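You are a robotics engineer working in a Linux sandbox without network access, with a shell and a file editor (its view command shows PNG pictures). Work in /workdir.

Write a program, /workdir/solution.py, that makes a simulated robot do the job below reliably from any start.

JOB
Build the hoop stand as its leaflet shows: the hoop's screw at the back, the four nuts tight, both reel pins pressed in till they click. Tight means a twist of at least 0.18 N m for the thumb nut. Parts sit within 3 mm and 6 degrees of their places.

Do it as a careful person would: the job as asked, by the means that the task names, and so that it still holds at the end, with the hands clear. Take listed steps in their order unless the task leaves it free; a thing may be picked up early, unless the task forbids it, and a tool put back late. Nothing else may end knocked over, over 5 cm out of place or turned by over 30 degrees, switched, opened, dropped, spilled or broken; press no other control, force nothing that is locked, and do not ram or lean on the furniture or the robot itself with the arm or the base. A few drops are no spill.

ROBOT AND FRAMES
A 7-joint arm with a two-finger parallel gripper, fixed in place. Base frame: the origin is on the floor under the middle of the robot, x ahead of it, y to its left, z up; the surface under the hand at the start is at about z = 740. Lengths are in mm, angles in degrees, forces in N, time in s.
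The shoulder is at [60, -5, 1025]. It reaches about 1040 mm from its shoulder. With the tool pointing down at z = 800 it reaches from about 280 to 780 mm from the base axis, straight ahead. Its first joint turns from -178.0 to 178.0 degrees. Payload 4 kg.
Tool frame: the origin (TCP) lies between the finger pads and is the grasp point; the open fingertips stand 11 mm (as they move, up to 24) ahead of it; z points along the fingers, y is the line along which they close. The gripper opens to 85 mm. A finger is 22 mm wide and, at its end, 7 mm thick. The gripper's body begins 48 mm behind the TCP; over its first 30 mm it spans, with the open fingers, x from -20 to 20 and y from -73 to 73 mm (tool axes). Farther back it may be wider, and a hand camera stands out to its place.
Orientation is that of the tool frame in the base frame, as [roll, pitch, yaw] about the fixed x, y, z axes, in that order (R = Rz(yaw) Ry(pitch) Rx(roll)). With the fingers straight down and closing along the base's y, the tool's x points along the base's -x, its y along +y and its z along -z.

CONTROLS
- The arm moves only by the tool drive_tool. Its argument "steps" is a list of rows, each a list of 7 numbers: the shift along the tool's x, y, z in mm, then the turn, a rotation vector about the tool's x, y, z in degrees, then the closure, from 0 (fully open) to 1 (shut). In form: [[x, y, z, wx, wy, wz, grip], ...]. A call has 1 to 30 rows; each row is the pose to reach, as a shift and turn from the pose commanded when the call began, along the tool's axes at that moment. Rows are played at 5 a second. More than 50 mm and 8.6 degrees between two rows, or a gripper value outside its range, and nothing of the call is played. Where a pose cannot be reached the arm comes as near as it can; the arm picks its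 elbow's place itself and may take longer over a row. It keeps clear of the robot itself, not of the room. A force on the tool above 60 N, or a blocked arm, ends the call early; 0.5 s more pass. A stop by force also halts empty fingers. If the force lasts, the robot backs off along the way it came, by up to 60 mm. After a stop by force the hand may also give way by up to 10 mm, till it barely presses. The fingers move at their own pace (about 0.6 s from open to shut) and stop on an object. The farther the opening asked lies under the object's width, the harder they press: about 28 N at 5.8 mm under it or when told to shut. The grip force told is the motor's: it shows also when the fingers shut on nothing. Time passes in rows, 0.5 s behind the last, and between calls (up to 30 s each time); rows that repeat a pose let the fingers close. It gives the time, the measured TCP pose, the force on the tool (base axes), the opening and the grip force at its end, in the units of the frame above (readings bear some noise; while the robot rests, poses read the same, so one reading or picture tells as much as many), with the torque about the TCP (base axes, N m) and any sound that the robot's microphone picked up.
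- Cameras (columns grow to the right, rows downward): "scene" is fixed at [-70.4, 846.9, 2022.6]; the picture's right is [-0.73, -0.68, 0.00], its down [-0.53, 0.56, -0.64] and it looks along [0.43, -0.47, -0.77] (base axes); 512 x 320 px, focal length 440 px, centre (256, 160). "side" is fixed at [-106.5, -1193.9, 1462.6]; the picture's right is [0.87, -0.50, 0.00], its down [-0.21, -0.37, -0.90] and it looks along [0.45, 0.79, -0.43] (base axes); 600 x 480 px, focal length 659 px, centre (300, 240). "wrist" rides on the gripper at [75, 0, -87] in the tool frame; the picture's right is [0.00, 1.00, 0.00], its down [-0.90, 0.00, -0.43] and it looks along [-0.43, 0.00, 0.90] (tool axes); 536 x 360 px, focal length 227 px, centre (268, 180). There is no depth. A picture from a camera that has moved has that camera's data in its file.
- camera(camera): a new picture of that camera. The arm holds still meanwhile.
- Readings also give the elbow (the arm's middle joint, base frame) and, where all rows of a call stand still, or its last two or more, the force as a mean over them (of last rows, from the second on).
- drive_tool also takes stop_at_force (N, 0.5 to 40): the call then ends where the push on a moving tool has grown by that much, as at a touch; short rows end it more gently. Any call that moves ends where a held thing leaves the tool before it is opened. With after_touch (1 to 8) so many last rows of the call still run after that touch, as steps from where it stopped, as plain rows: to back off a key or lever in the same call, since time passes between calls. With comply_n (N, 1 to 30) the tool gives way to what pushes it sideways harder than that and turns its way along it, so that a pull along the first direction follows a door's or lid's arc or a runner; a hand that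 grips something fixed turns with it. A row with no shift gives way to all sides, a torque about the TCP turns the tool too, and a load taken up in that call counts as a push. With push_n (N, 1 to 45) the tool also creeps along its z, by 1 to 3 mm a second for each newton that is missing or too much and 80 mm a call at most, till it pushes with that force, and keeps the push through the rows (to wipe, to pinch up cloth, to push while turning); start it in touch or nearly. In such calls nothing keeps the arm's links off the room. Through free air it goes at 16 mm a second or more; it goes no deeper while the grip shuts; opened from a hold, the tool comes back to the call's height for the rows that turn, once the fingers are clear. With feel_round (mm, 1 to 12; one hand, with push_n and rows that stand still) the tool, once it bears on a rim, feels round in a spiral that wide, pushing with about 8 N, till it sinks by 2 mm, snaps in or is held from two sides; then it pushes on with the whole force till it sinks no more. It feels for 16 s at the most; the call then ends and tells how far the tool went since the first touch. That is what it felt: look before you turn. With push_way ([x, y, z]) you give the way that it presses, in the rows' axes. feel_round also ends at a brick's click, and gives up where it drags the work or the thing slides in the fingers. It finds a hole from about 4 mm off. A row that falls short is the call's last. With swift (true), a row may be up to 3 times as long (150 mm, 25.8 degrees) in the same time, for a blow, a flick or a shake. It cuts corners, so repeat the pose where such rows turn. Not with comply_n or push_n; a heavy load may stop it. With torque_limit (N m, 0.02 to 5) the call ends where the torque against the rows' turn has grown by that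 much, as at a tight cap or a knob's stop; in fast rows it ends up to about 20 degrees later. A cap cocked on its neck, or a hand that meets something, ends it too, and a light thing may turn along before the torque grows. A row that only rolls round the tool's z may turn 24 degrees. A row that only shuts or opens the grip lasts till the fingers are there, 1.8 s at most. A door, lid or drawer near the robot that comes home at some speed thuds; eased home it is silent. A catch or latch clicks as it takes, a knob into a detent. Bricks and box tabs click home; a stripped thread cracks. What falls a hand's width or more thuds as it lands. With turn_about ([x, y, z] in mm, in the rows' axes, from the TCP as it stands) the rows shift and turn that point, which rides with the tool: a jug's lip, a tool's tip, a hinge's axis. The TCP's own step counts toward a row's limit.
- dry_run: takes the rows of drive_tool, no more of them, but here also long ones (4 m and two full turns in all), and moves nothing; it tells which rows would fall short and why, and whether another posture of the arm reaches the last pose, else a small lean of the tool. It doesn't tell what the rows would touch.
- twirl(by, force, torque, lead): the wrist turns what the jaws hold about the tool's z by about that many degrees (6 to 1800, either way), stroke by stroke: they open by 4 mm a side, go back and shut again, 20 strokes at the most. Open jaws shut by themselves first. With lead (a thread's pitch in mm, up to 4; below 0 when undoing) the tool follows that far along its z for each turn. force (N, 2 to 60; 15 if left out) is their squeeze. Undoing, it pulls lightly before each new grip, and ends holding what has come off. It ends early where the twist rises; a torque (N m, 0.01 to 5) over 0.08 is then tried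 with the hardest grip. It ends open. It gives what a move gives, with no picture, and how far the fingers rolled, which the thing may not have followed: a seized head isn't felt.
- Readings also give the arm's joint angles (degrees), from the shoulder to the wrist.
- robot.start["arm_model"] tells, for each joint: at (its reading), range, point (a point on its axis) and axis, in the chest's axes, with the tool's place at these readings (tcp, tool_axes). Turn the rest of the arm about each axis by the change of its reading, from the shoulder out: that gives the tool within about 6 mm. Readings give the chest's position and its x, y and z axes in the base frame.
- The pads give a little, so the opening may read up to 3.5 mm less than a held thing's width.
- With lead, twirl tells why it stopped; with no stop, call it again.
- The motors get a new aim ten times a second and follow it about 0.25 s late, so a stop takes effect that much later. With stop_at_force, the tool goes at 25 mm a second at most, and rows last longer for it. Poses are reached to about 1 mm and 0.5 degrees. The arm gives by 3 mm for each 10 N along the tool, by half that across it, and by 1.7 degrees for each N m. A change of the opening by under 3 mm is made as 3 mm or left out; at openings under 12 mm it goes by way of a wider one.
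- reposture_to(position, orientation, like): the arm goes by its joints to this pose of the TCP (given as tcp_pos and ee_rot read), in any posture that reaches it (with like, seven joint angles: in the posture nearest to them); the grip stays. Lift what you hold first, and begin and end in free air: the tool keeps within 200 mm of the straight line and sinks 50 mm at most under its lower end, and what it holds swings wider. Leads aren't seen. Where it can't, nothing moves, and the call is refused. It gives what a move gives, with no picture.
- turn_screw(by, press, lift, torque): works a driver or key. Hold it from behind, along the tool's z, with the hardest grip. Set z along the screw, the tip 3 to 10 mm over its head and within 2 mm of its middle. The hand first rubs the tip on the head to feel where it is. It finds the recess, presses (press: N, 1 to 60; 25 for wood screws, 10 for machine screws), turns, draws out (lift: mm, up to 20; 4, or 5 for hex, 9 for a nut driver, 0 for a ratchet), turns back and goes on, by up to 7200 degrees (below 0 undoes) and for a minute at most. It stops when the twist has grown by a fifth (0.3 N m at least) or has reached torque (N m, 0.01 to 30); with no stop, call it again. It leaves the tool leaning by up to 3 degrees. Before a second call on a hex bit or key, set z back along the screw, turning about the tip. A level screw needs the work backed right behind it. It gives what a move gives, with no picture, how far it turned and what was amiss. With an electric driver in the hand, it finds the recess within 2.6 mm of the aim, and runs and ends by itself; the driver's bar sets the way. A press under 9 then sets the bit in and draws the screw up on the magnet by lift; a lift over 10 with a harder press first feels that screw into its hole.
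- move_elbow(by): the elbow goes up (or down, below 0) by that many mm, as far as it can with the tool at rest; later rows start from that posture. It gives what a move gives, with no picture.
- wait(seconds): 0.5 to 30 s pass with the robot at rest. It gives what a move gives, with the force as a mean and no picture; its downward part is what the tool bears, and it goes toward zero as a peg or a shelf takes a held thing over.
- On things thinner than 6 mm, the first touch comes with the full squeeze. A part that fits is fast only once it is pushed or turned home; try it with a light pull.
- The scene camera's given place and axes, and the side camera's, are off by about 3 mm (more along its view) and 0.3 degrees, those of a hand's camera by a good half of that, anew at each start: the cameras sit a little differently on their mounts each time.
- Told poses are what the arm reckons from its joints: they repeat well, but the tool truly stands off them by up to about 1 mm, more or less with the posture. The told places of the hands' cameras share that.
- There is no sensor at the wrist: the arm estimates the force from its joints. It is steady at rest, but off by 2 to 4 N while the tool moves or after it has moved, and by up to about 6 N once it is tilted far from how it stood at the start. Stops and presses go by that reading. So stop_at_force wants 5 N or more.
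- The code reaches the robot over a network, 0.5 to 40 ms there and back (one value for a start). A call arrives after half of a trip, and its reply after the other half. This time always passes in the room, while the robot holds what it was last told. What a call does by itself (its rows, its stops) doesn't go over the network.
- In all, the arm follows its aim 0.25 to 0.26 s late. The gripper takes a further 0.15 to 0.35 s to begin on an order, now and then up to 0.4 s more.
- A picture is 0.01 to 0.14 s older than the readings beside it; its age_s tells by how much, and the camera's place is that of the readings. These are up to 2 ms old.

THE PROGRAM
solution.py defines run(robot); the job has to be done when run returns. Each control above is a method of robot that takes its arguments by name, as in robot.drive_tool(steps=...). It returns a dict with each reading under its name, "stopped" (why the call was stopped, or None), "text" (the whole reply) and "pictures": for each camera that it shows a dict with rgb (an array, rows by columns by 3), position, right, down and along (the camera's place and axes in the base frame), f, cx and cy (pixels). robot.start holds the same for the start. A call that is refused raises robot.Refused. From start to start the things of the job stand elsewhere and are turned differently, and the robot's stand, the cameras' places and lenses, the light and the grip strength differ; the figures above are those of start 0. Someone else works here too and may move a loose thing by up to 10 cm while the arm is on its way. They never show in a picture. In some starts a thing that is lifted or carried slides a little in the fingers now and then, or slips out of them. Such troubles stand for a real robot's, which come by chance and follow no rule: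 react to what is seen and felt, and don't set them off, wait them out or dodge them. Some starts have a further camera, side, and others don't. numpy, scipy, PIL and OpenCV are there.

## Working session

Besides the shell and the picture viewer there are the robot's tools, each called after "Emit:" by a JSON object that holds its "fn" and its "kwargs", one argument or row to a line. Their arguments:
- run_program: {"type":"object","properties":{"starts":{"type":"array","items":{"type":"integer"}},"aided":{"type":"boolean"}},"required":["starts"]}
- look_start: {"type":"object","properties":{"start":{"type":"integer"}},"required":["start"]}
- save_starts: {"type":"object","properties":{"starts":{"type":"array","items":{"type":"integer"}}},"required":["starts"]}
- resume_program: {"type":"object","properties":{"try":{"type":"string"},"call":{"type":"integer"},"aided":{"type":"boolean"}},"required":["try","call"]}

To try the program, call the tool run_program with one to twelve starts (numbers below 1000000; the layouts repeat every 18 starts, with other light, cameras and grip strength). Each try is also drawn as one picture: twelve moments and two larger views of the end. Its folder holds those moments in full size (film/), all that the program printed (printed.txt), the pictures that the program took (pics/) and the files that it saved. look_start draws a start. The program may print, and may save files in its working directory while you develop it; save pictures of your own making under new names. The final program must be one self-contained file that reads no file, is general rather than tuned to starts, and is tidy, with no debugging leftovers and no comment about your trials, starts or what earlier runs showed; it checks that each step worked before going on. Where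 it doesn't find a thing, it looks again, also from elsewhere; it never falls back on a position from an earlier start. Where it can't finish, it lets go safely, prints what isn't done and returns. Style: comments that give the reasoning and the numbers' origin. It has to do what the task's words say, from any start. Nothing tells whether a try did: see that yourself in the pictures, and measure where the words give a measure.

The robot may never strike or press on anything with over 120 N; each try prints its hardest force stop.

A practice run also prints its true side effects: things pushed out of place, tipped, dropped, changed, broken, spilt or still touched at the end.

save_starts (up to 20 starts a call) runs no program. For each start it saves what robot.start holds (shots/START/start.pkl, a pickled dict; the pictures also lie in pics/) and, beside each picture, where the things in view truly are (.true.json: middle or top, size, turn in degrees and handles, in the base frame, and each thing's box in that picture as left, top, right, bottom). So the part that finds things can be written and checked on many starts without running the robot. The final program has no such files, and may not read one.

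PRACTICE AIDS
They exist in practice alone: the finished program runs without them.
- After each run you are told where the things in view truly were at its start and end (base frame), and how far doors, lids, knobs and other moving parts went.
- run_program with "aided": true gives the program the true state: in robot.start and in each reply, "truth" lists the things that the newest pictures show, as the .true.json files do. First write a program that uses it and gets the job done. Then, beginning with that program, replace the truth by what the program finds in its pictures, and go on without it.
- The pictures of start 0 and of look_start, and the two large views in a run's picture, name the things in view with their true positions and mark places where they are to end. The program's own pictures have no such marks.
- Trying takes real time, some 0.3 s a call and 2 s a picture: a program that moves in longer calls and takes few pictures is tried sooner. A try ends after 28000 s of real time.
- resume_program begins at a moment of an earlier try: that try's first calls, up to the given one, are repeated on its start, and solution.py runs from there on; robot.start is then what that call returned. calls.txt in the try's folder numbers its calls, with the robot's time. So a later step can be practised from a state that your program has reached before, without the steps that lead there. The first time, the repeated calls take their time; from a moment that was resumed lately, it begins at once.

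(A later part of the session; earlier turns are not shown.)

```bash
cd /workdir; wc -l src/*; cat mk.sh; cat src/g_job.py
```

```text
  103 src/a_geom.py
   20 src/a_zdev.py
  134 src/b_parts.py
  210 src/c_view.py
  273 src/d_world.py
  179 src/e_arm.py
  251 src/f_plan.py
  490 src/g_job.py
 1660 total
#!/bin/bash
# mk.sh final | mk.sh 'python set expr for SKIP'
cd /workdir
if [ "$1" = final ]; then cat src/*.py | grep -v '#DEV$' > solution.py
else cat src/*.py > solution.py; echo "SKIP.update(${1:-()})" >> solution.py; fi
python -c "import ast;ast.parse(open('solution.py').read())" && wc -l solution.py


# ---------------------------------------------------------------- the job

# A nut (pitch 1) meets the clamp ring after some 2050 to 2160 degrees. Up to RUN_DOWN it turns freely and
# may be spun fast; on a tight nut a fast stroke would fling the stand about.
RUN_DOWN, HOME = 1920, 2160
STROKE = 240  # what the last joint has to spare to both sides of its middle, with the elbow still well up


def seats():
    """The leaflet's steps. Heights over the table: base 22, pillars 77, seat ring 86, hoop 102, rods 123.

    A nut sinks 6 onto its stud before the thread takes it; a pin's stub is 10 long and tight in its hole.
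    """
    return ([Seat(PILLAR, rod, 22, 101, 15) for rod in RODS]
            + [Seat(SEAT, MIDDLE, 77, 46, 15), Seat(HOOP, MIDDLE, 86, 6, 2.2), Seat(CLAMP, MIDDLE, 102, 21, 6)]
            + [Seat(NUT, rod, 117, 6, 2.2) for rod in RODS]
            + [Seat(PIN, hole, 12, 10, 7, force=12) for hole in (BACK_HOLE, MIDDLE_HOLE)]
            + [Seat(GREEN, MIDDLE_HOLE, 32, 50, 12), Seat(PURPLE, BACK_HOLE, 32, 50, 12), Seat(CUSHION, RECESS, 12, 10, 5)])


class Job:
    """The steps of the work. While a part is `held`, `hold` is its latest measured pose in the tool frame."""

    def __init__(self, robot):
        self.arm, self.seats, self.scene = Arm(robot), seats(), View(robot.start["pictures"]["scene"])
        self.world = self.planner = self.front = self.held = self.grip = self.hold = None
        self.moved_aside = []

    # -------- moving and looking

    def travel(self, goal):
        """Straight up, over, and straight down to the goal."""
        arm = self.arm
        poses = self.planner.route(goal, self.held, self.hold)
        note('travel', goal.p, 'top', max(pose.p[2] for pose in poses))  #DEV
        free = arm.pose.gap(poses[0])[0] < 1 or arm.line(poses[0])
        if abs(arm.joints[2]) > 30:  # the elbow has sagged to one side
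            arm.call("move_elbow", by=200)
        free = free and arm.drive(poses[:0:-2][::-1])
        if free and arm.pose.gap(poses[-1])[0] > 8:
            arm.call("move_elbow", by=200)
            free = arm.line(poses[-1])
        if not free or arm.pose.gap(poses[-1])[0] > 8 or (poses[-1].gap(goal)[0] > 1 and not arm.line(goal)):
            raise Trouble("the arm did not get to its pose")

    def look(self, target=None):
        view = self.world.adopt(self.arm.view())
        note('look', PICTURES[0], self.arm.pose.p)  #DEV
        if self.held:
            self.held.pose = self.arm.pose @ self.hold
        snapshot(self)  #DEV
        self.world.review(view, target, self.held)
        return view

    def views_from(self, poses):
        views = []
        for pose in poses:
            if self.planner.price(pose, 85, 0) < 0.1:
                self.travel(pose)
                views.append(self.arm.view())
        return views

    def sweep(self):
        """Pictures of the whole table, from two arcs that pass over the leaflet."""
        arcs = ((440, 1180, 10, (55, 20, -20, -55)), (700, 1200, 20, (-50, -17, 17, 50)))
        return self.views_from(
            viewpoint(self.arm.chain.foot + radius * heading(self.front + turn) + height * UP, self.front + turn, tilt)
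            for radius, height, tilt, turns in arcs for turn in turns)

    def circle(self, place):
        """Closer pictures of one place, with the hand turned four ways."""
        foot = self.arm.chain.foot
        azimuth = bearing(place - foot)
        eye = foot + np.clip(apart(place, foot), 380, 680) * heading(azimuth)
        return self.views_from(viewpoint(eye + height * UP, azimuth + turn, tilt)
                               for turn, height, tilt in ((0, 1080, 20), (120, 1030, 0), (40, 1000, -10), (-120, 1030, 0)))

    def outlook(self):
        """A pose high over the table's near side, clear of everything on it."""
        return viewpoint(self.arm.chain.foot + 440 * heading(self.front) + 1180 * UP, self.front, 10)

    def straighten(self):
        """Brings the elbow straight up, whatever the arm's posture. If that is refused, the posture has to do."""
        self.arm.lift(max(1090 - self.arm.pose.p[2], 0))
        with contextlib.suppress(Trouble):
            self.arm.reposture(self.outlook())

    def survey(self):
        """Finds the table in the scene camera's picture and all else with the hand camera."""
        self.planner = Planner(self.arm, World([self.scene]))
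        self.front = bearing(self.planner.world.centre - self.arm.chain.foot[:2])
        self.arm.jaws(85)
        self.straighten()
        views = self.sweep()
        self.world = self.planner.world = world = World(views)
        world.search(views, [BASE, LEAFLET])
        if not world.all(BASE):
            raise Trouble("the stand's base is not in sight")
        close = [world.adopt(view) for view in self.circle(world.base.pose.p)]
        if not world.calibrate(close):
            raise Trouble("the stand's base could not be measured")
        world.search([world.adopt(view) for view in views + close])

    def find(self, kind):
        """The loose things of a kind, nearest first. If none is known, looks where one was, then everywhere."""
        def loose():
            return [thing for thing in world.all(kind) if not thing.lost and thing.place is None]

        world = self.world
        places = [thing.pose.p for thing in world.all(kind) if thing.lost][:1]
        corners = [self.arm.chain.foot + radius * heading(self.front + turn) for turn in (45, 0, -45) for radius in (380, 680)]
        for place in places + [None] + corners:
            if loose():
                break
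            self.arm.jaws(85)
            views = [world.adopt(view) for view in (self.sweep() if place is None else self.circle(place))]
            note('find', kind.name, place, PICTURES[0])  #DEV
            for view in views:
                world.notice_losses(view)
            world.search(views)
        if not loose():
            raise Impasse(f"a {kind.name} is not to be found")
        return sorted(loose(), key=lambda thing: apart(thing.pose.p, self.arm.chain.foot))

    # -------- taking and putting down

    def approach(self, thing, grip, seat=None):
        """Brings the open jaws round a thing after a close look at it; returns the grip as it is then."""
        arm = self.arm
        for _ in range(4):
            arm.jaws(grip.opening)
            self.travel(self.planner.lookout(grip))
            self.look(thing)
            if thing.lost:
                raise Trouble(f"the {thing.kind.name} is not where it was")
            planned, grip = grip, self.planner.grip(thing, seat, steady=True)
            if grip is None:
                raise Trouble(f"there is no room to grip the {thing.kind.name}")
            note('grip', thing.kind.name, thing.pose, grip.pose.p, 'yaw', bearing(grip.pose.R[:, 1]) + 90, 'tilt', grip.tilt, 'w', grip.width, grip.opening, 'slant', grip.slant)  #DEV
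            if np.less(planned.pose.gap(grip.pose), (15, 25)).all():
                break
        if grip.opening != planned.opening:
            arm.jaws(grip.opening)
        hover = grip.pose.shifted(45 * UP)
        if not np.less(arm.pose.gap(hover), (25, 8)).all():
            self.travel(hover)
        arm.settle(hover, 1.0)
        # The force estimate drifts in motion, so only a second stop is taken as a touch.
        if arm.sink(grip.pose, 7) > 2 and arm.sink(grip.pose, 7) > 2:
            thing.failures.append(grip.pose)
            arm.lift(45)
            raise Trouble(f"the fingers met something beside the {thing.kind.name}")
        arm.settle(grip.pose, 0.4 if thing.place else 0.8)
        return grip

    def take(self, thing, grip, seat=None):
        arm = self.arm
        grip = self.approach(thing, grip, seat)
        arm.jaws(0)
        if not -4.5 < arm.width - grip.width < 4:
            thing.failures.append(grip.pose)
            if arm.width < 1.5:
                thing.lost = True
                self.world.mirages.append(thing.middle)
            self.let_go(grip.opening)
            raise Trouble(f"the jaws did not shut on the {thing.kind.name}")
        # The jaws centre the part between them; the tool's other errors stay.
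        grip.hold = grip.hold.shifted(-grip.pose.inverse()(arm.pose.p) * [1, 0, 1])
        self.held, self.grip, self.hold, arm.span = thing, grip, grip.hold, arm.width
        thing.place = None

    def let_go(self, opening):
        self.arm.jaws(min(opening, 85))
        self.held = None
        self.arm.lift(75)

    def gauge(self, view):
        """Measures the held part in the fingers: as it was gripped, unless only a slide between the pads fits."""
        tcp, kind = self.arm.pose, self.held.kind
        twist = 1.5 if kind.wall else 0.2  # a ring's curved wall may rock between the pads
        pads = tcp @ Pose([0, 0, tip_ahead(self.arm.width) - 10])

        def fit(pose, leeway, windows):
            return fit_edges([view], kind, pose, leeway, windows, pads, lenient=True)

        firm = fit(tcp @ self.grip.hold, [1.0, 0.7, 0.3, 0.2, 0.7, twist], (4, 2.5, 1.5, 1.5))
        note('  gauge', kind.name, 'firm', firm.share, firm.count, (tcp @ self.grip.hold).step_to(firm.pose))  #DEV
        if firm.share < 0.5:
            starts = [pads.stepped([0, 0, down, 0, pitch, 0]) @ pads.inverse() @ firm.pose
                      for down in (0, 5) for pitch in (0, 10, -10, 20, -20)]
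            slid = max((fit(start, [4, 0.7, 6, 0.2, 8, twist], (10, 6, 3, 1.5, 1.5)) for start in starts),
                       key=lambda way: way.count)
            note('  slid', slid.share, slid.count, (tcp @ self.grip.hold).step_to(slid.pose))  #DEV
            if slid.share > 0.45 and slid.count > 1.5 * firm.count + 3:
                self.grip.hold = self.hold = tcp.inverse() @ slid.pose
                return
        if firm.share > 0.3:
            self.hold = tcp.inverse() @ firm.pose

    def aim(self, place, height):
        """Brings the held part `height` over place(), by pictures. Returns the tool's pose with the part there."""
        goal = place() @ self.hold.inverse()
        for _ in range(4):
            high = goal.shifted((height + 14) * UP)
            if not np.less(self.arm.pose.gap(high), (20, 12)).all():
                self.travel(high)
            else:
                self.arm.settle(high, 1.0)
            self.gauge(self.look())
            before, goal = goal, place() @ self.hold.inverse()
            if np.less(before.gap(goal), (2.5, 2.5)).all():
                break
        self.arm.settle(goal.shifted(height * UP))
        return goal

    def put_down(self):
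        """Sets the held part on free table, or failing that back where it was taken."""
        thing, grip = self.held, self.grip
        pose = self.planner.resting_place(thing, grip)
        if pose is None:
            pose = grip.part
            thing.failures.append(grip.pose)
        note('put down', thing.kind.name, pose)  #DEV
        self.arm.press(self.aim(lambda: pose, 10), 5, stride=3)
        thing.pose = pose
        self.let_go(grip.width + 12)

    # -------- building in

    def feel_in(self, seat, goal, pitch, probes):
        """Lowers the part. Where it catches at the mouth, it tries the points of a sunflower spiral in turn.

        Once threaded it can only catch on a shoulder, as under a rod's stud. Rubbing to and fro both
        ways then takes its bore over the middle, where it drops in.
        """
        arm, force = self.arm, seat.force
        for probe in range(1, probes + 1):
            left = arm.press(Pose([*arm.pose.p[:2], goal.p[2]], goal.R), force)
            note('  probe', left, (arm.pose.p - goal.p)[:2])  #DEV
            if left < seat.slack:
                return True
            if left < seat.depth - 6:
                force, pressed = 12, Pose(arm.pose.p - 2 * UP, goal.R)
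                arm.drive([pressed.shifted(by * heading(40 * probe + way))
                           for way in (0, 90) for by in (0.7, 1.4, 2, 1, 0, -1, -2, -1.3, -0.6, 0)])
            else:
                arm.lift(3)
                aside = goal.p + pitch * np.sqrt(probe) * heading(137.5 * probe)
                arm.settle(Pose([*aside[:2], arm.pose.p[2]], goal.R), 0.35)
        arm.line(goal.shifted((seat.depth + 12) * UP))
        return False

    def insert(self, seat, place):
        thing, arm = self.held, self.arm
        arm.sounds = ""
        for pitch, probes in ((0.55, 9), (0.75, 16)):
            goal = self.aim(lambda: self.world.base.pose @ place, seat.depth + 6)
            if self.world.base.lost:
                raise Trouble("the stand's base is not where it was")
            if self.feel_in(seat, goal, pitch, probes):
                break
        else:
            raise Trouble(f"the {thing.kind.name} would not go in")
        if thing.kind is PIN:  # it clicks at about 15 N
            left = arm.press(Pose([*arm.pose.p[:2], goal.p[2]], goal.R), 24, stride=2)
            note('  pressed', left, arm.sounds)  #DEV
            place = place if "snap" in arm.sounds else place.shifted(max(left, 0) * UP)
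        seat.part, seat.done = thing, thing.kind is not NUT and (thing.kind is not PIN or "snap" in arm.sounds)
        thing.place, thing.pose = place, self.world.base.pose @ place
        self.let_go(self.grip.width + 10)

    def choose(self, seat):
        """A part for this seat and a grip on it. If all lie in tight spots, a neighbour is moved aside first."""
        things = self.find(seat.kind)
        plans = [(thing, self.planner.grip(thing, seat)) for thing in things]
        plans = sorted(((thing, grip) for thing, grip in plans if grip), key=lambda plan: plan[1].crowding > TIGHT_SPOT)
        if not plans or plans[0][1].crowding > TIGHT_SPOT:
            other, grip = self.planner.hindrance(things[0], seat)
            if other and other not in self.moved_aside:
                note('ASIDE', other.kind.name)  #DEV
                self.take(other, grip)
                self.moved_aside.append(other)
                self.put_down()
                return self.choose(seat)
        if not plans:
            things[0].lost = True  # so that it is looked at again from close by
            raise Trouble(f"there is no room to grip a {seat.kind.name}")
        return plans[0]

    def fill(self, seat):
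        """Fetches a part and builds it in. One that can't be gripped as its seat needs is first set down elsewhere."""
        if seat.part:
            return self.confirm(seat)
        self.find(BASE)
        thing, grip = self.choose(seat)
        for _ in range(3):
            self.take(thing, grip, seat)
            place = self.planner.seating(thing, self.grip, seat)[1] if self.grip.slant <= seat.kind.tilt else None
            if place:
                self.insert(seat, place)
                return self.confirm(seat)
            self.put_down()
            grip = self.planner.grip(thing, seat)
            if grip is None:
                break
        raise Trouble(f"no grip on the {seat.kind.name} suits its place")

    def confirm(self, seat):
        """Checks in pictures that the part sits in its place; if not, it counts as loose again.

        Most parts have too little play to sit askew. The hoop may, so it gets pictures from all round.
        """
        thing, kind = seat.part, seat.kind

        def measure(views, turns):
            return max((fit_edges(views, kind, thing.pose @ Pose.flat(0, 0, 0, turn), [1.5, 1.5, 1.5, 1, 1, 4],
                                  (6, 3, 1.5, 1.5), lenient=True) for turn in turns), key=lambda way: way.count)

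        fit = measure([self.look()], [0])
        note('CONFIRM', kind.name, fit.share, fit.count, thing.pose.step_to(fit.pose))  #DEV
        if fit.share < 0.35 or kind is HOOP:
            views = [self.world.adopt(view) for view in self.circle(thing.pose.p)]
            fit = measure(views, (0, 10, -10, 20, -20) if kind is HOOP else [0])
            note('CONFIRM2', kind.name, fit.share, fit.count, thing.pose.step_to(fit.pose))  #DEV
        askew = kind is HOOP and abs(wrap(fit.pose.yaw - self.world.base.pose.yaw)) > 3.5
        if fit.share < 0.25 or askew:
            seat.part, seat.done, thing.place = None, False, None
            thing.pose, thing.lost = Pose.flat(*thing.pose.p, fit.pose.yaw), fit.share < 0.25
            raise Trouble(f"the {kind.name} does not sit in its place")

    def reach_for(self, seat):
        """Brings the open jaws, upright, round a part that is built in."""
        self.find(BASE)
        seat.part.lost = False
        grip = self.planner.grip(seat.part)
        if grip is None:
            raise Trouble(f"there is no room to grip the {seat.kind.name}")
        return self.approach(seat.part, grip)

    def stroke(self, seat, by, stride):
        """Takes a new grip on a nut, so that a STROKE is left to turn, and turns it by `by`."""
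        arm = self.arm
        arm.jaws(33)
        arm.roll_to(min(by + 60, STROKE) / 2)
        arm.jaws(0)
        if abs(arm.width - NUT.grip[0]) > 3:
            self.let_go(45)
            raise Trouble("the jaws did not shut on the thumb nut")
        self.turn(seat, by, stride)

    def turn(self, seat, by, stride):
        """Turns the gripped nut and follows it down its thread."""
        down = (min(seat.turned + by, HOME) - min(seat.turned, HOME)) / 360
        seat.turned += by
        seat.part.place = seat.part.place.shifted(-down * UP)
        seat.part.pose = seat.part.pose.shifted(-down * UP)
        self.arm.roll(by, stride, lead=down * 360 / by)

    def leave_nut(self):
        self.arm.jaws(37)
        self.arm.lift(20)
        self.arm.roll_to(0)
        self.arm.lift(55)

    def run_down(self, seat):
        """Spins a nut down to just over the clamp ring. What a stop leaves undone is done slowly later."""
        self.reach_for(seat)
        while seat.turned < RUN_DOWN:
            self.stroke(seat, STROKE, 16)
            if self.arm.stopped:
                break
        self.leave_nut()

    def make_tight(self, seat):
        """Turns a nut slowly until the pads slip over its knurls. Returns whether it gave before they did.

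        At the full squeeze that takes 0.25 N m or more, against the 0.18 asked for. The wrist's own
        torque reading is too noisy to tell, but the opening rises and falls by 0.8 with each of the
        twelve knurls that passes, and stays as it is while the nut follows.
        """
        self.reach_for(seat)
        seat.done = False
        for count in range(12):
            self.stroke(seat, float(np.clip(HOME - seat.turned, 30, STROKE - 60)), 6)
            widths = []
            twists = []  #DEV
            for _ in range(12):
                self.turn(seat, 5, 5)
                widths.append(self.arm.width)
                twists.append(self.arm.twist)  #DEV
            ripple = 2 * abs(np.mean(widths * np.exp(2j * np.pi * np.arange(12) / 6)))
            seat.done = ripple > 0.18
            note('RIPPLE', seat.turned, ripple, widths, 'twist', np.mean(twists), np.min(twists))  #DEV
            if seat.done:
                break
        self.leave_nut()
        note('SCREW', seat.turned, seat.done)  #DEV
        if not seat.done:
            raise Impasse("a thumb nut turns and turns without getting tight")
        return count > 0

    def tighten(self, nuts):
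        """Goes round the nuts crosswise. One that gives may ease the others, so these are then tried again."""
        settled = 0
        for seat in nuts * 4:
            fresh = not seat.done
            gave = self.persist(self.make_tight, seat)
            settled = 1 if fresh or gave else settled + 1
            if settled == len(nuts):
                return
        raise Impasse("the thumb nuts do not stay tight")

    def click(self, seat):
        """Presses a pin that has not clicked yet again, harder and with the hand upright."""
        grip = self.reach_for(seat)
        self.arm.jaws(0)
        self.arm.sounds = ""
        self.arm.press(grip.pose.shifted(-10 * UP), 34, stride=2)
        seat.done = "snap" in self.arm.sounds
        seat.part.place = seat.pose
        self.let_go(grip.opening)

    # -------- the whole

    def recover(self):
        """Empties the hand after a mishap. A part that slipped out is no longer an obstacle where it hung."""
        if self.held and self.arm.span:
            self.arm.call("wait", seconds=1.0)
            self.put_down()
        elif self.held:
            self.held.pose, self.held.lost, self.held = Pose(self.arm.pose.p * [1, 1, 0]), True, None
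        if self.world and abs(self.arm.joints[2]) > 80:  # from here move_elbow would go the wrong way round
            self.arm.jaws(45)
            self.straighten()

    def persist(self, step, *arguments):
        """Does a step, and after a mishap does it again."""
        for _ in range(8):
            try:
                self.recover()
                return step(*arguments)
            except Trouble as trouble:
                print(f"Trying again: {trouble}.")
                note('TROUBLE', trouble)  #DEV
        raise Impasse("the same step keeps failing")

    def build(self):
        self.persist(self.survey)
        nuts = [seat for seat in self.seats if seat.kind is NUT]
        for index, seat in enumerate(self.seats):
            if index in SKIP: continue  #DEV
            note('STEP', index, seat.kind.name, 'call', CALLS[0])  #DEV
            self.persist(self.fill, seat)
            if seat.kind is NUT:
                if 'twirl' in SKIP: seat.done = True; continue  #DEV
                # A nut tightened alone would tip the clamp ring, so all four are run down first.
                self.persist(self.run_down, seat)
                if seat is nuts[-1]:
                    self.tighten(nuts[::-1])
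            elif not seat.done:
                self.persist(self.click, seat)

    def withdraw(self):
        """Sets down what is held and takes the hand clear."""
        try:
            self.recover()
        except Trouble:
            if self.arm.span:  # lower it straight down until it rests on something
                self.arm.press(self.arm.pose.shifted((TABLE - self.arm.pose.p[2]) * UP), 6)
                self.let_go(self.grip.width + 12)
        if self.world:
            self.travel(self.outlook())


def run(robot):
    LOG[0] = open('log.txt', 'w')  #DEV
    job = Job(robot)
    try:
        job.build()
    except Impasse as impasse:
        print(f"Stopped: {impasse}.")
    try:
        job.withdraw()
    except (Trouble, Impasse) as trouble:
        print(f"The hand could not be taken clear: {trouble}.")
    undone = [seat.kind.name for seat in job.seats if not seat.done]
    print("Not done: " + ", ".join(undone) + "." if undone else "The hoop stand is built.")
    note('END', CALLS[0]); pickle.dump(SNAPS, open('snaps.pkl', 'wb'))  #DEV
```

```bash
cd /workdir; cat src/f_plan.py src/e_arm.py
```

```text
# ---------------------------------------------------------------- planning

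TIGHT_SPOT = 1.5  # the crowding of a hand that has 2.5 mm to spare


def tip_ahead(opening):
    """How far the fingertips stand ahead of the TCP: they swing on 57 mm links, 11 when open, 25 when shut."""
    return np.sqrt(57.15 ** 2 - (opening / 2 - 5) ** 2) - 32.1


def box_points(spacing, *sides):
    axes = [np.linspace(low, high, int(np.ceil((high - low) / spacing)) + 1) for low, high in sides]
    grid = np.stack(np.meshgrid(*axes), -1).reshape(-1, 3)
    return grid[((grid == grid.min(0)) | (grid == grid.max(0))).any(1)]


@functools.lru_cache(None)
def hand_points(opening):
    """Points on the hand in the tool frame: fingertip, finger, knuckle; palm, body and camera (6 mm oversize)."""
    tip, pad = tip_ahead(opening), opening / 2
    finger = np.vstack([box_points(5.5, (-11, 11), (pad, pad + 7), (tip - 8, tip)),
                        box_points(7, (-11, 11), (pad, pad + 14), (tip - 45, tip - 8)),
                        box_points(10, (-20, 20), (max(pad, 10), pad + 32), (-48, tip - 45))])
    return np.vstack([finger, finger * [1, -1, 1],
                      box_points(10, (-20, 20), (-55, 55), (-78, -48)),
                      box_points(16, (-61, 51), (-51, 51), (-300, -72)),
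                      box_points(14, (39, 106), (-51, 51), (-126, -74))])


def crowding(world, pose, opening, skip=None):
    """The cost of bringing the hand straight down to this pose: 0 in free air, infinite if it would touch.

    Heights are known better than places, so what lies just under the fingertips costs little.
    """
    points = pose(hand_points(round(opening)))
    if points[:, 2].min() < TABLE + 1:
        return np.inf
    cost = 0.0
    for distance in world.distances(np.vstack([points + z * UP for z in (0, 5, 35)]), skip):
        if distance.min() < 1.2:
            return np.inf
        cost += 4 * np.exp(-distance[len(points):].min() / 2.5)
    return cost


def cheapest(options, price):
    """The (cost, result) of the best option. Options are (least cost, item); price(item) gives (more cost, result)."""
    best = (np.inf, None)
    for least, item in sorted(options, key=lambda option: option[0]):
        if least > best[0] - 0.3:
            break
        more, result = price(item)
        if least + more < best[0]:
            best = (least + more, result)
    return best


class Seat:
    """A part's place in the base's frame, `depth` under the height at which it may first touch.

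    Within `slack` of its place the part is past every edge on which it could catch.
    """

    def __init__(self, kind, at, z, depth, slack, force=6.0):
        self.kind, self.pose, self.depth, self.slack, self.force = kind, Pose([*at, z]), depth, slack, force
        self.part, self.done, self.turned = None, False, 0.0


class Grip:
    """The pads' middles (10 behind the tips) on a part's `spot`, raised till no finger corner is under `floor`."""

    def __init__(self, part, spot, yaw, tilt, width, floor):
        point, lean = part(spot), np.radians(abs(tilt))
        rise = max(floor - (point[2] - 10 * np.cos(lean) - 11 * np.sin(lean)), 0)
        self.pose = tool(point + rise * UP, yaw, tilt) @ Pose([0, 0, 10 - tip_ahead(width)])
        self.part, self.width, self.tilt, self.opening, self.crowding = part, width, tilt, None, None
        self.hold = self.pose.inverse() @ part
        self.slant = 180 - self.hold.lean  # the tool's lean when the part stands upright
        # Over the table the hand can lean by 55, or by 42 with its camera underneath. That decides
        # whether it can set the part on its foot (0), only on its side (1), or only on its head (2).
        self.stage = int(self.slant > (55 if self.hold.R[0, 2] > 0 else 42)) + int(self.slant > 132)


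# Grips on a lying pin as (place along it, width, turn from its foot, tilt). With the fingers leaning
# toward the foot it can go straight into its hole; the others serve to lay it down elsewhere.
PIN_GRIPS = ([(place, 6, 0, tilt) for place in (38, 45) for tilt in (55, 50, 62)]
             + [(place, width, turn, 0) for place, width in ((36, 6), (48, 6), (60, 6), (15, 18), (8, 18))
                for turn in (0, 180)]
             + [(35, 70, turn, 0) for turn in (90, -90)] + [(15, 18, turn, 25) for turn in (0, 180)])
TILTS = (0, 10, -10, 20, -20, 25, 32, 40, 50, 60)


def grips(kind, pose):
    """Every way to grip a part that stands or lies like this."""
    width, height, floor = kind.grip
    if not pose.lying:
        spots = [(0 * UP, yaw) for yaw in range(0, 360, 15)]
        if kind.wall:
            spots = [(kind.wall[0] * heading(way), pose.yaw + way + side) for way in kind.wall[1] for side in (90, -90)]
        if kind is BLOCK:
            spots = [(x * heading(0), pose.yaw + side) for x in (0, 18, -18, 34, -34) for side in (0, 180)]
        ground = pose(kind.middle)[2] - kind.height / 2
        return [Grip(pose, spot + height * UP, yaw, tilt, width, ground + floor) for spot, yaw in spots for tilt in TILTS]
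    ground = pose.p[2] - kind.lying.p[2]
    ways = [pose] + [pose @ kind.inverted] * kind.reversible
    choices = PIN_GRIPS if kind is PIN else (
        [(max(height, 15), width, 0, tilt) for tilt in (50, 60)]
        + [(share * kind.height, width, turn, tilt) for share in (0.5, 0.2, 0.8) for turn in (0, 180) for tilt in (0, 20, 35)]
        + [(kind.height / 2, kind.height, turn, tilt) for turn in (90, -90) for tilt in (0, 20, 35)])
    return [Grip(way, place * UP, bearing(-way.R[:, 2]) + turn, tilt, span, ground + 1.5)
            for way in ways for place, span, turn, tilt in choices]


class Planner:
    """Chooses grips, turns, resting places and routes that the arm reaches and that leave room round the hand."""

    def __init__(self, arm, world):
        self.arm, self.chain, self.world = arm, arm.chain, world

    def strain(self, pose):
        """A small cost that keeps the last joint near its middle."""
        return 0.003 * abs(self.chain.polar(pose)[5])

    def price(self, pose, opening, rise, skip=None):
        return crowding(self.world, pose, opening, skip) if self.chain.reaches(pose, rise) else np.inf

    def seating(self, thing, grip, seat):
        """Cost and pose, in the base's frame, of the best turn in which to bring the part to its seat."""
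        def price(place):
            pose = self.world.base.pose @ place @ grip.hold.inverse()
            return self.price(pose, grip.width + 10, seat.depth + 75, thing), place

        places = [seat.pose @ Pose.flat(0, 0, 0, turn) for turn in range(0, 360, thing.kind.period or 15)]
        return cheapest([(self.strain(self.world.base.pose @ place @ grip.hold.inverse()), place) for place in places], price)

    def grip(self, thing, seat=None, steady=False):
        """The best grip for bringing a thing to its seat, or without a seat the best upright one; None if there is none.

        A grip costs 2.5 for each further grip that it calls for. With steady, the hand would rather not turn.
        """
        def detour(grip):
            if seat is None or grip.slant <= thing.kind.tilt:
                return 0.0
            return 2.5 if thing.kind is PIN else 2.5 * (1 + grip.stage)

        def least_cost(grip):
            cost = 0.012 * abs(grip.tilt) + self.strain(grip.pose) + detour(grip)
            cost += 1.5 * sum(np.less(grip.pose.gap(failure), (6, 20)).all() for failure in thing.failures)
            return cost + (0.7 if steady and self.arm.pose.gap(grip.pose)[1] > 7 else 0.0)

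        def price(grip):
            if not self.chain.reaches(grip.pose, 120):
                return np.inf, None
            grip.crowding, grip.opening = min((crowding(self.world, grip.pose, opening), opening)
                                              for opening in (min(grip.width + 20, 85), grip.width + 13, grip.width + 8))
            if grip.crowding < np.inf:  # nor may the jaws catch anything else as they shut
                grip.crowding = max(grip.crowding, crowding(self.world, grip.pose, grip.width, thing))
            if seat and grip.crowding < np.inf and not detour(grip):
                return grip.crowding + min(self.seating(thing, grip, seat)[0], 2.5), grip
            return grip.crowding, grip

        choices = [grip for grip in grips(thing.kind, thing.pose) if seat or grip.tilt == 0]
        return cheapest([(least_cost(grip), grip) for grip in choices], price)[1]

    def hindrance(self, thing, seat):
        """A loose neighbour without which the thing could be gripped with ease, and a grip on that neighbour."""
        world = self.world
        loose = [other for other in world.things if other.kind.grip and other is not thing and other.place is None and not other.lost]
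        for other in sorted(loose, key=lambda other: other.kind.distance(other.pose.inverse()(thing.middle)))[:3]:
            world.things.remove(other)
            grip = self.grip(thing, seat)
            world.things.append(other)
            if grip and grip.crowding < TIGHT_SPOT and self.grip(other):
                return other, self.grip(other)
        return None, None

    def lookout(self, grip):
        """The grip's pose drawn back along the fingers, which brings the part to the picture's middle."""
        poses = [grip.pose @ Pose([0, 0, -back]) for back in (65, 90, 120, 160)]
        return next((pose for pose in poses if self.price(pose, grip.opening, 60) < 0.5), grip.pose.shifted(80 * UP))

    def resting_place(self, thing, grip):
        """A pose on free table for the held part, from which it can be gripped better."""
        world, kind = self.world, thing.kind
        if kind is BLOCK:  # it is no part of the stand, and has to stay within 50 of its place
            poses = [grip.part.shifted(30 * heading(way)) for way in range(0, 360, 20)]
            return max((pose for pose in poses if self.price(pose @ grip.hold.inverse(), grip.width + 12, 60, thing) < 1), default=None,
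                       key=lambda pose: min((near.min() for near in world.distances(pose(kind.solids[0].rim + 5 * UP), thing)), default=99))
        stage = 1 if kind is PIN else grip.stage
        if stage == 1:  # the side on which the hand is comes uppermost
            rest = kind.lying @ Pose.flat(0, 0, 0, -bearing(-grip.hold.R[2]))
        else:
            rest = kind.inverted if stage else Pose(0 * UP)
        inland = cv2.distanceTransform(world.table, cv2.DIST_L2, 3)[::8, ::8] * STEP
        rows, columns = np.nonzero(inland > kind.size + 40)
        spots = np.c_[world.corner + 8 * STEP * np.c_[columns, rows], 0 * rows]
        room = np.min(list(world.distances(spots + (TABLE + 5) * UP, thing)), 0) - kind.size
        options = []
        for spot, free in zip(spots, room):
            azimuth, radius = bearing(spot - self.chain.foot), apart(spot, self.chain.foot)
            if free > 12 and 330 < radius < 680:
                cost = 2 * np.exp(-free / 20) + apart(spot, thing.pose.p) / 150 + abs(radius - 550) / 200
                options.append((cost, (spot, azimuth)))

        def price(option):
            spot, azimuth = option
            turns = range(-90, 91, 30) if stage == 1 else range(0, 360, 30)
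            poses = [Pose.flat(*spot[:2], TABLE, azimuth + turn) @ rest for turn in turns]
            return cheapest([(self.strain(pose @ grip.hold.inverse()), pose) for pose in poses], price_turn)

        def price_turn(pose):
            # A leaning hand's fingertips may meet the table a few mm before the part does.
            cost = self.price((pose @ grip.hold.inverse()).shifted(5 * UP), grip.width + 12, 120, thing)
            if stage and cost < np.inf:
                follow = next(way for way in grips(kind, pose) if way.tilt == 50)
                cost += self.price(follow.pose, follow.width + 13, 120, thing)
            return cost, pose

        return cheapest(sorted(options, key=lambda option: option[0])[:150], price)[1]

    def route(self, goal, held=None, hold=None):
        """The middle part of the way to the goal: round the arm's foot, as low as leaves 18 mm over everything.

        Where the leaflet is in the way, or the arm can't lift so far out, the hand is drawn in toward the robot.
        """
        def corners_over(polar, level, limit):
            z = max(polar[2], level)
            return [np.r_[polar[:2], z if polar[1] <= limit else min(z, polar[2] + 60), polar[3:]],
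                    np.r_[polar[0], min(polar[1], limit), z, polar[3:]]]

        chain, angles = self.chain, self.chain.solve(goal)
        if angles is None:
            raise Trouble("a pose is out of reach")
        start, end = chain.polar(self.arm.pose, self.arm.joints[6]), chain.polar(goal, angles[6])
        points = hand_points(round(self.arm.width))[::2]
        if held:
            points = np.vstack([points, hold(held.kind.points)])
        ways = sorted(itertools.product(np.arange(min(start[2], end[2]), 1150, 20), (1000, 660, 580, 480, 380)),
                      key=lambda way: way[0] - way[1] / 4)
        for margin, way in itertools.product((18, 6), ways):
            corners = corners_over(start, *way) + corners_over(end, *way)[::-1]
            poses = chain.between(corners)
            swept = np.vstack([pose(points) for pose in poses])
            if (swept[:, 2].min() > TABLE + margin
                    and all(distance.min() > margin for distance in self.world.distances(swept, held))
                    and all(chain.solve(chain.pose(np.r_[corner[:5], 0])) is not None
                            for corner in corners if not np.array_equal(corner, start))):
                return poses
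        raise Trouble("there is no free way to a pose")


# ---------------------------------------------------------------- the arm

CAMERA = np.array([75.0, 0.0, -87.0])  # the hand camera's place in the tool frame
WRIST = 310.0                          # from the TCP back to the wrist's pitch joint


def tool(place, yaw, tilt=0.0):
    """The tool pointing down with its camera side toward yaw, the fingers leaning that way by tilt."""
    side = heading(yaw)
    return Pose(place, np.column_stack([side, np.cross(-UP, side), -UP]) @ rot([0, tilt, 0]))


def viewpoint(eye, yaw, tilt):
    """The tool's pose that brings the hand camera to `eye`."""
    return tool(eye, yaw, tilt) @ Pose(-CAMERA)


class Chain:
    """The arm's joints, for telling what it can reach with its elbow straight up."""

    def __init__(self, start):
        model, chest = start["arm_model"], np.array(start["chest position"])
        self.at, self.range = np.array(model["at"]), np.array(model["range"])
        self.points = np.array(model["point"]) + chest
        self.axes = np.array([axis / np.linalg.norm(axis) for axis in model["axis"]])
        self.tool = Pose(model["tcp"] + chest, Rotation.from_matrix(np.array(model["tool_axes"]).T).as_matrix())
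        self.foot = self.points[0] * [1, 1, 0]

    def polar(self, pose, near=0.0):
        """Azimuth, radius, height, lean (two numbers) and roll; the roll is about the last joint's angle."""
        azimuth = bearing(pose.p - self.foot)
        R = rot(-azimuth * UP) @ pose.R
        axis = np.cross(-UP, R[:, 2])
        lean = axis / (np.linalg.norm(axis) + 1e-9) * (180 - pose.lean)
        roll = near + wrap(bearing((rot(-lean) @ R)[:, 0]) - near)
        return np.array([azimuth, apart(pose.p, self.foot), pose.p[2], lean[0], lean[1], roll])

    def pose(self, polar):
        azimuth, radius, height, lean_x, lean_y, roll = polar
        return (Pose(self.foot + heading(azimuth) * radius + height * UP, rot(azimuth * UP) @ rot([lean_x, lean_y, 0]))
                @ tool(np.zeros(3), roll))

    def between(self, corners):
        """Poses along a line through polar corners, at most 20 mm and 4 degrees apart."""
        poses = [self.pose(corners[0])]
        for start, end in zip(corners, corners[1:]):
            turn, out, up, lean_x, lean_y, roll = np.abs(end - start)
            length = np.linalg.norm([np.radians(turn) * max(start[1], end[1]), out, up])
            count = int(np.ceil(max(length / 20, (turn + roll + np.hypot(lean_x, lean_y)) / 4)))
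            poses += [self.pose(start + (end - start) * k / count) for k in range(1, count + 1)]
        return poses

    def forward(self, angles):
        link, points, axes = Pose(np.zeros(3)), [], []
        for point, axis, turn in zip(self.points, self.axes, angles - self.at):
            points.append(link(point))
            axes.append(link.R @ axis)
            R = rot(axis * turn)
            link = link @ Pose(point - R @ point, R)
        return link @ self.tool, np.array(points), np.array(axes)

    def solve(self, pose):
        """Joint angles for this pose with the third joint near 0 and the elbow not quite straight, or None."""
        wrist = pose([0, 0, -WRIST])
        if not 215 < apart(wrist, self.foot) < 735:
            return None
        azimuth = bearing(wrist - self.foot)
        angles = np.array([azimuth, 40, 0, 80, 0, 60, wrap(bearing(pose.R[:, 1]) + 90 - azimuth)])
        low, high = self.range[:, 0] + 3, self.range[:, 1] - 3
        low[3] = 14
        for _ in range(40):
            now, points, axes = self.forward(angles)
            error = np.r_[(pose.p - now.p) / 300, np.radians(rotvec(pose.R @ now.R.T))]
            slopes = np.vstack([np.cross(axes, now.p - points).T / 300, axes.T, 0.03 * np.eye(7)[2]])
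            wanted = np.r_[error, -0.03 * np.radians(angles[2])]
            step = np.degrees(np.linalg.solve(slopes.T @ slopes + 1e-4 * np.eye(7), slopes.T @ wanted))
            moved = np.clip(angles + step * min(1, 20 / (np.abs(step).max() + 1e-9)), low, high) - angles
            angles += moved
            if np.abs(moved).max() < 0.05:
                break
        return angles if np.linalg.norm(error) < 0.004 else None

    def reaches(self, pose, rise=0.0):
        """Whether the arm reaches this pose and those up to `rise` above it, with room to spare in the last joint."""
        solutions = (self.solve(pose.shifted(z * UP)) for z in sorted({0.0, rise / 2, rise}))
        return all(angles is not None and abs(angles[6]) < 160 for angles in solutions)


class Arm:
    """The robot's controls in terms of base-frame poses. `span` is the width of what the jaws hold."""

    def __init__(self, robot):
        self.robot, self.chain = robot, Chain(robot.start)
        self.closure, self.span, self.sounds = 0.0, None, ""
        self.read(robot.start)

    def read(self, reply):
        self.pose = Pose(reply["tcp_pos"], Rotation.from_euler("xyz", reply["ee_rot"], degrees=True).as_matrix())
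        self.joints, self.width = np.array(reply["joint angles"]), reply["grip_width"]
        self.stopped = reply.get("stopped") or ""
        self.twist = -reply["moment"][2]  #DEV
        self.sounds += str(reply.get("heard") or "")

    def call(self, control, **arguments):
        try:
            reply = getattr(self.robot, control)(**arguments)
        except self.robot.Refused as refusal:
            raise Trouble(f"{control} was refused: {refusal}")
        self.read(reply)
        trace(control, arguments, reply)  #DEV
        if self.span and self.width < self.span - 3:
            self.span = None
            raise Trouble("the part slipped out of the fingers")
        return reply

    def view(self):
        """A picture of the hand camera; the pause is longer than a picture's age."""
        self.call("wait", seconds=0.5)
        picture = self.robot.camera(camera="wrist")["pictures"]["wrist"]
        PICTURES[0] += 1; CALLS[0] += 1  #DEV
        return View(picture, self.width, holding=bool(self.span))

    def drive(self, poses, **options):
        """Plays these poses as rows, 20 to a call so that no call turns by half a turn. False if stopped."""
        for first in range(0, len(poses), 20):
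            rows = [[*self.pose.step_to(pose).tolist(), self.closure] for pose in poses[first:first + 20]]
            self.call("drive_tool", steps=rows, **options)
            if self.stopped:
                return False
        return True

    def line(self, goal, stride=40.0, **options):
        whole = self.pose.step_to(goal)
        count = int(np.ceil(max(np.linalg.norm(whole[:3]) / stride, np.linalg.norm(whole[3:]) / 7.5, 1)))
        return self.drive([self.pose.stepped(whole * k / count) for k in range(1, count + 1)], **options)

    def reposture(self, goal):
        """Goes to the goal by the joints, so that the elbow ends straight up."""
        self.call("reposture_to", position=goal.p.tolist(), like=self.chain.solve(goal).tolist(),
                  orientation=Rotation.from_matrix(goal.R).as_euler("xyz", degrees=True).tolist())

    def roll(self, by, stride=16.0, lead=0.0):
        """Turns the tool about its z, clockwise as seen along it, and ahead by `lead` for each turn."""
        turns = np.linspace(0, by, int(abs(by) / stride + 0.99) + 1)[1:].tolist()
        if turns:
            self.call("drive_tool", steps=[[0, 0, lead * turn / 360, 0, 0, turn, self.closure] for turn in turns])

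    def roll_to(self, angle):
        """Rolls until the last joint stands at about this angle."""
        self.roll(self.chain.polar(self.pose, self.joints[6])[5] - angle)

    def lift(self, by):
        return self.line(self.pose.shifted(by * UP))

    def settle(self, goal, tolerance=0.3):
        """Nudges the tool to the goal. The joints stick and then overshoot, so small errors are taken by 0.6."""
        for _ in range(8):
            distance, angle = self.pose.gap(goal)
            if apart(self.pose.p, goal.p) < tolerance and distance < tolerance + 0.7 and angle < 0.7:
                break
            self.line(self.pose.stepped(self.pose.step_to(goal) * (0.6 if distance < 1.5 and angle < 1.5 else 1.0)))

    def sink(self, goal, force, stride=4.0):
        """Goes down to the goal until the push has grown by `force`. Returns how far above the goal it ended."""
        self.line(goal, stride, stop_at_force=force)
        return self.pose.p[2] - goal.p[2]

    def press(self, goal, force, stride=4.0):
        """Like sink, but aims deeper by what the arm gives (0.3 mm a newton), so that the force is reached."""
        depth = 2 + 0.35 * force
        return self.sink(goal.shifted(-depth * UP), force, stride) - depth

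    def jaws(self, opening):
        if opening:
            self.span = None
        self.closure = float(np.clip(1 - opening / 85, 0, 1))
        self.call("drive_tool", steps=[[0.0] * 6 + [self.closure]])
```

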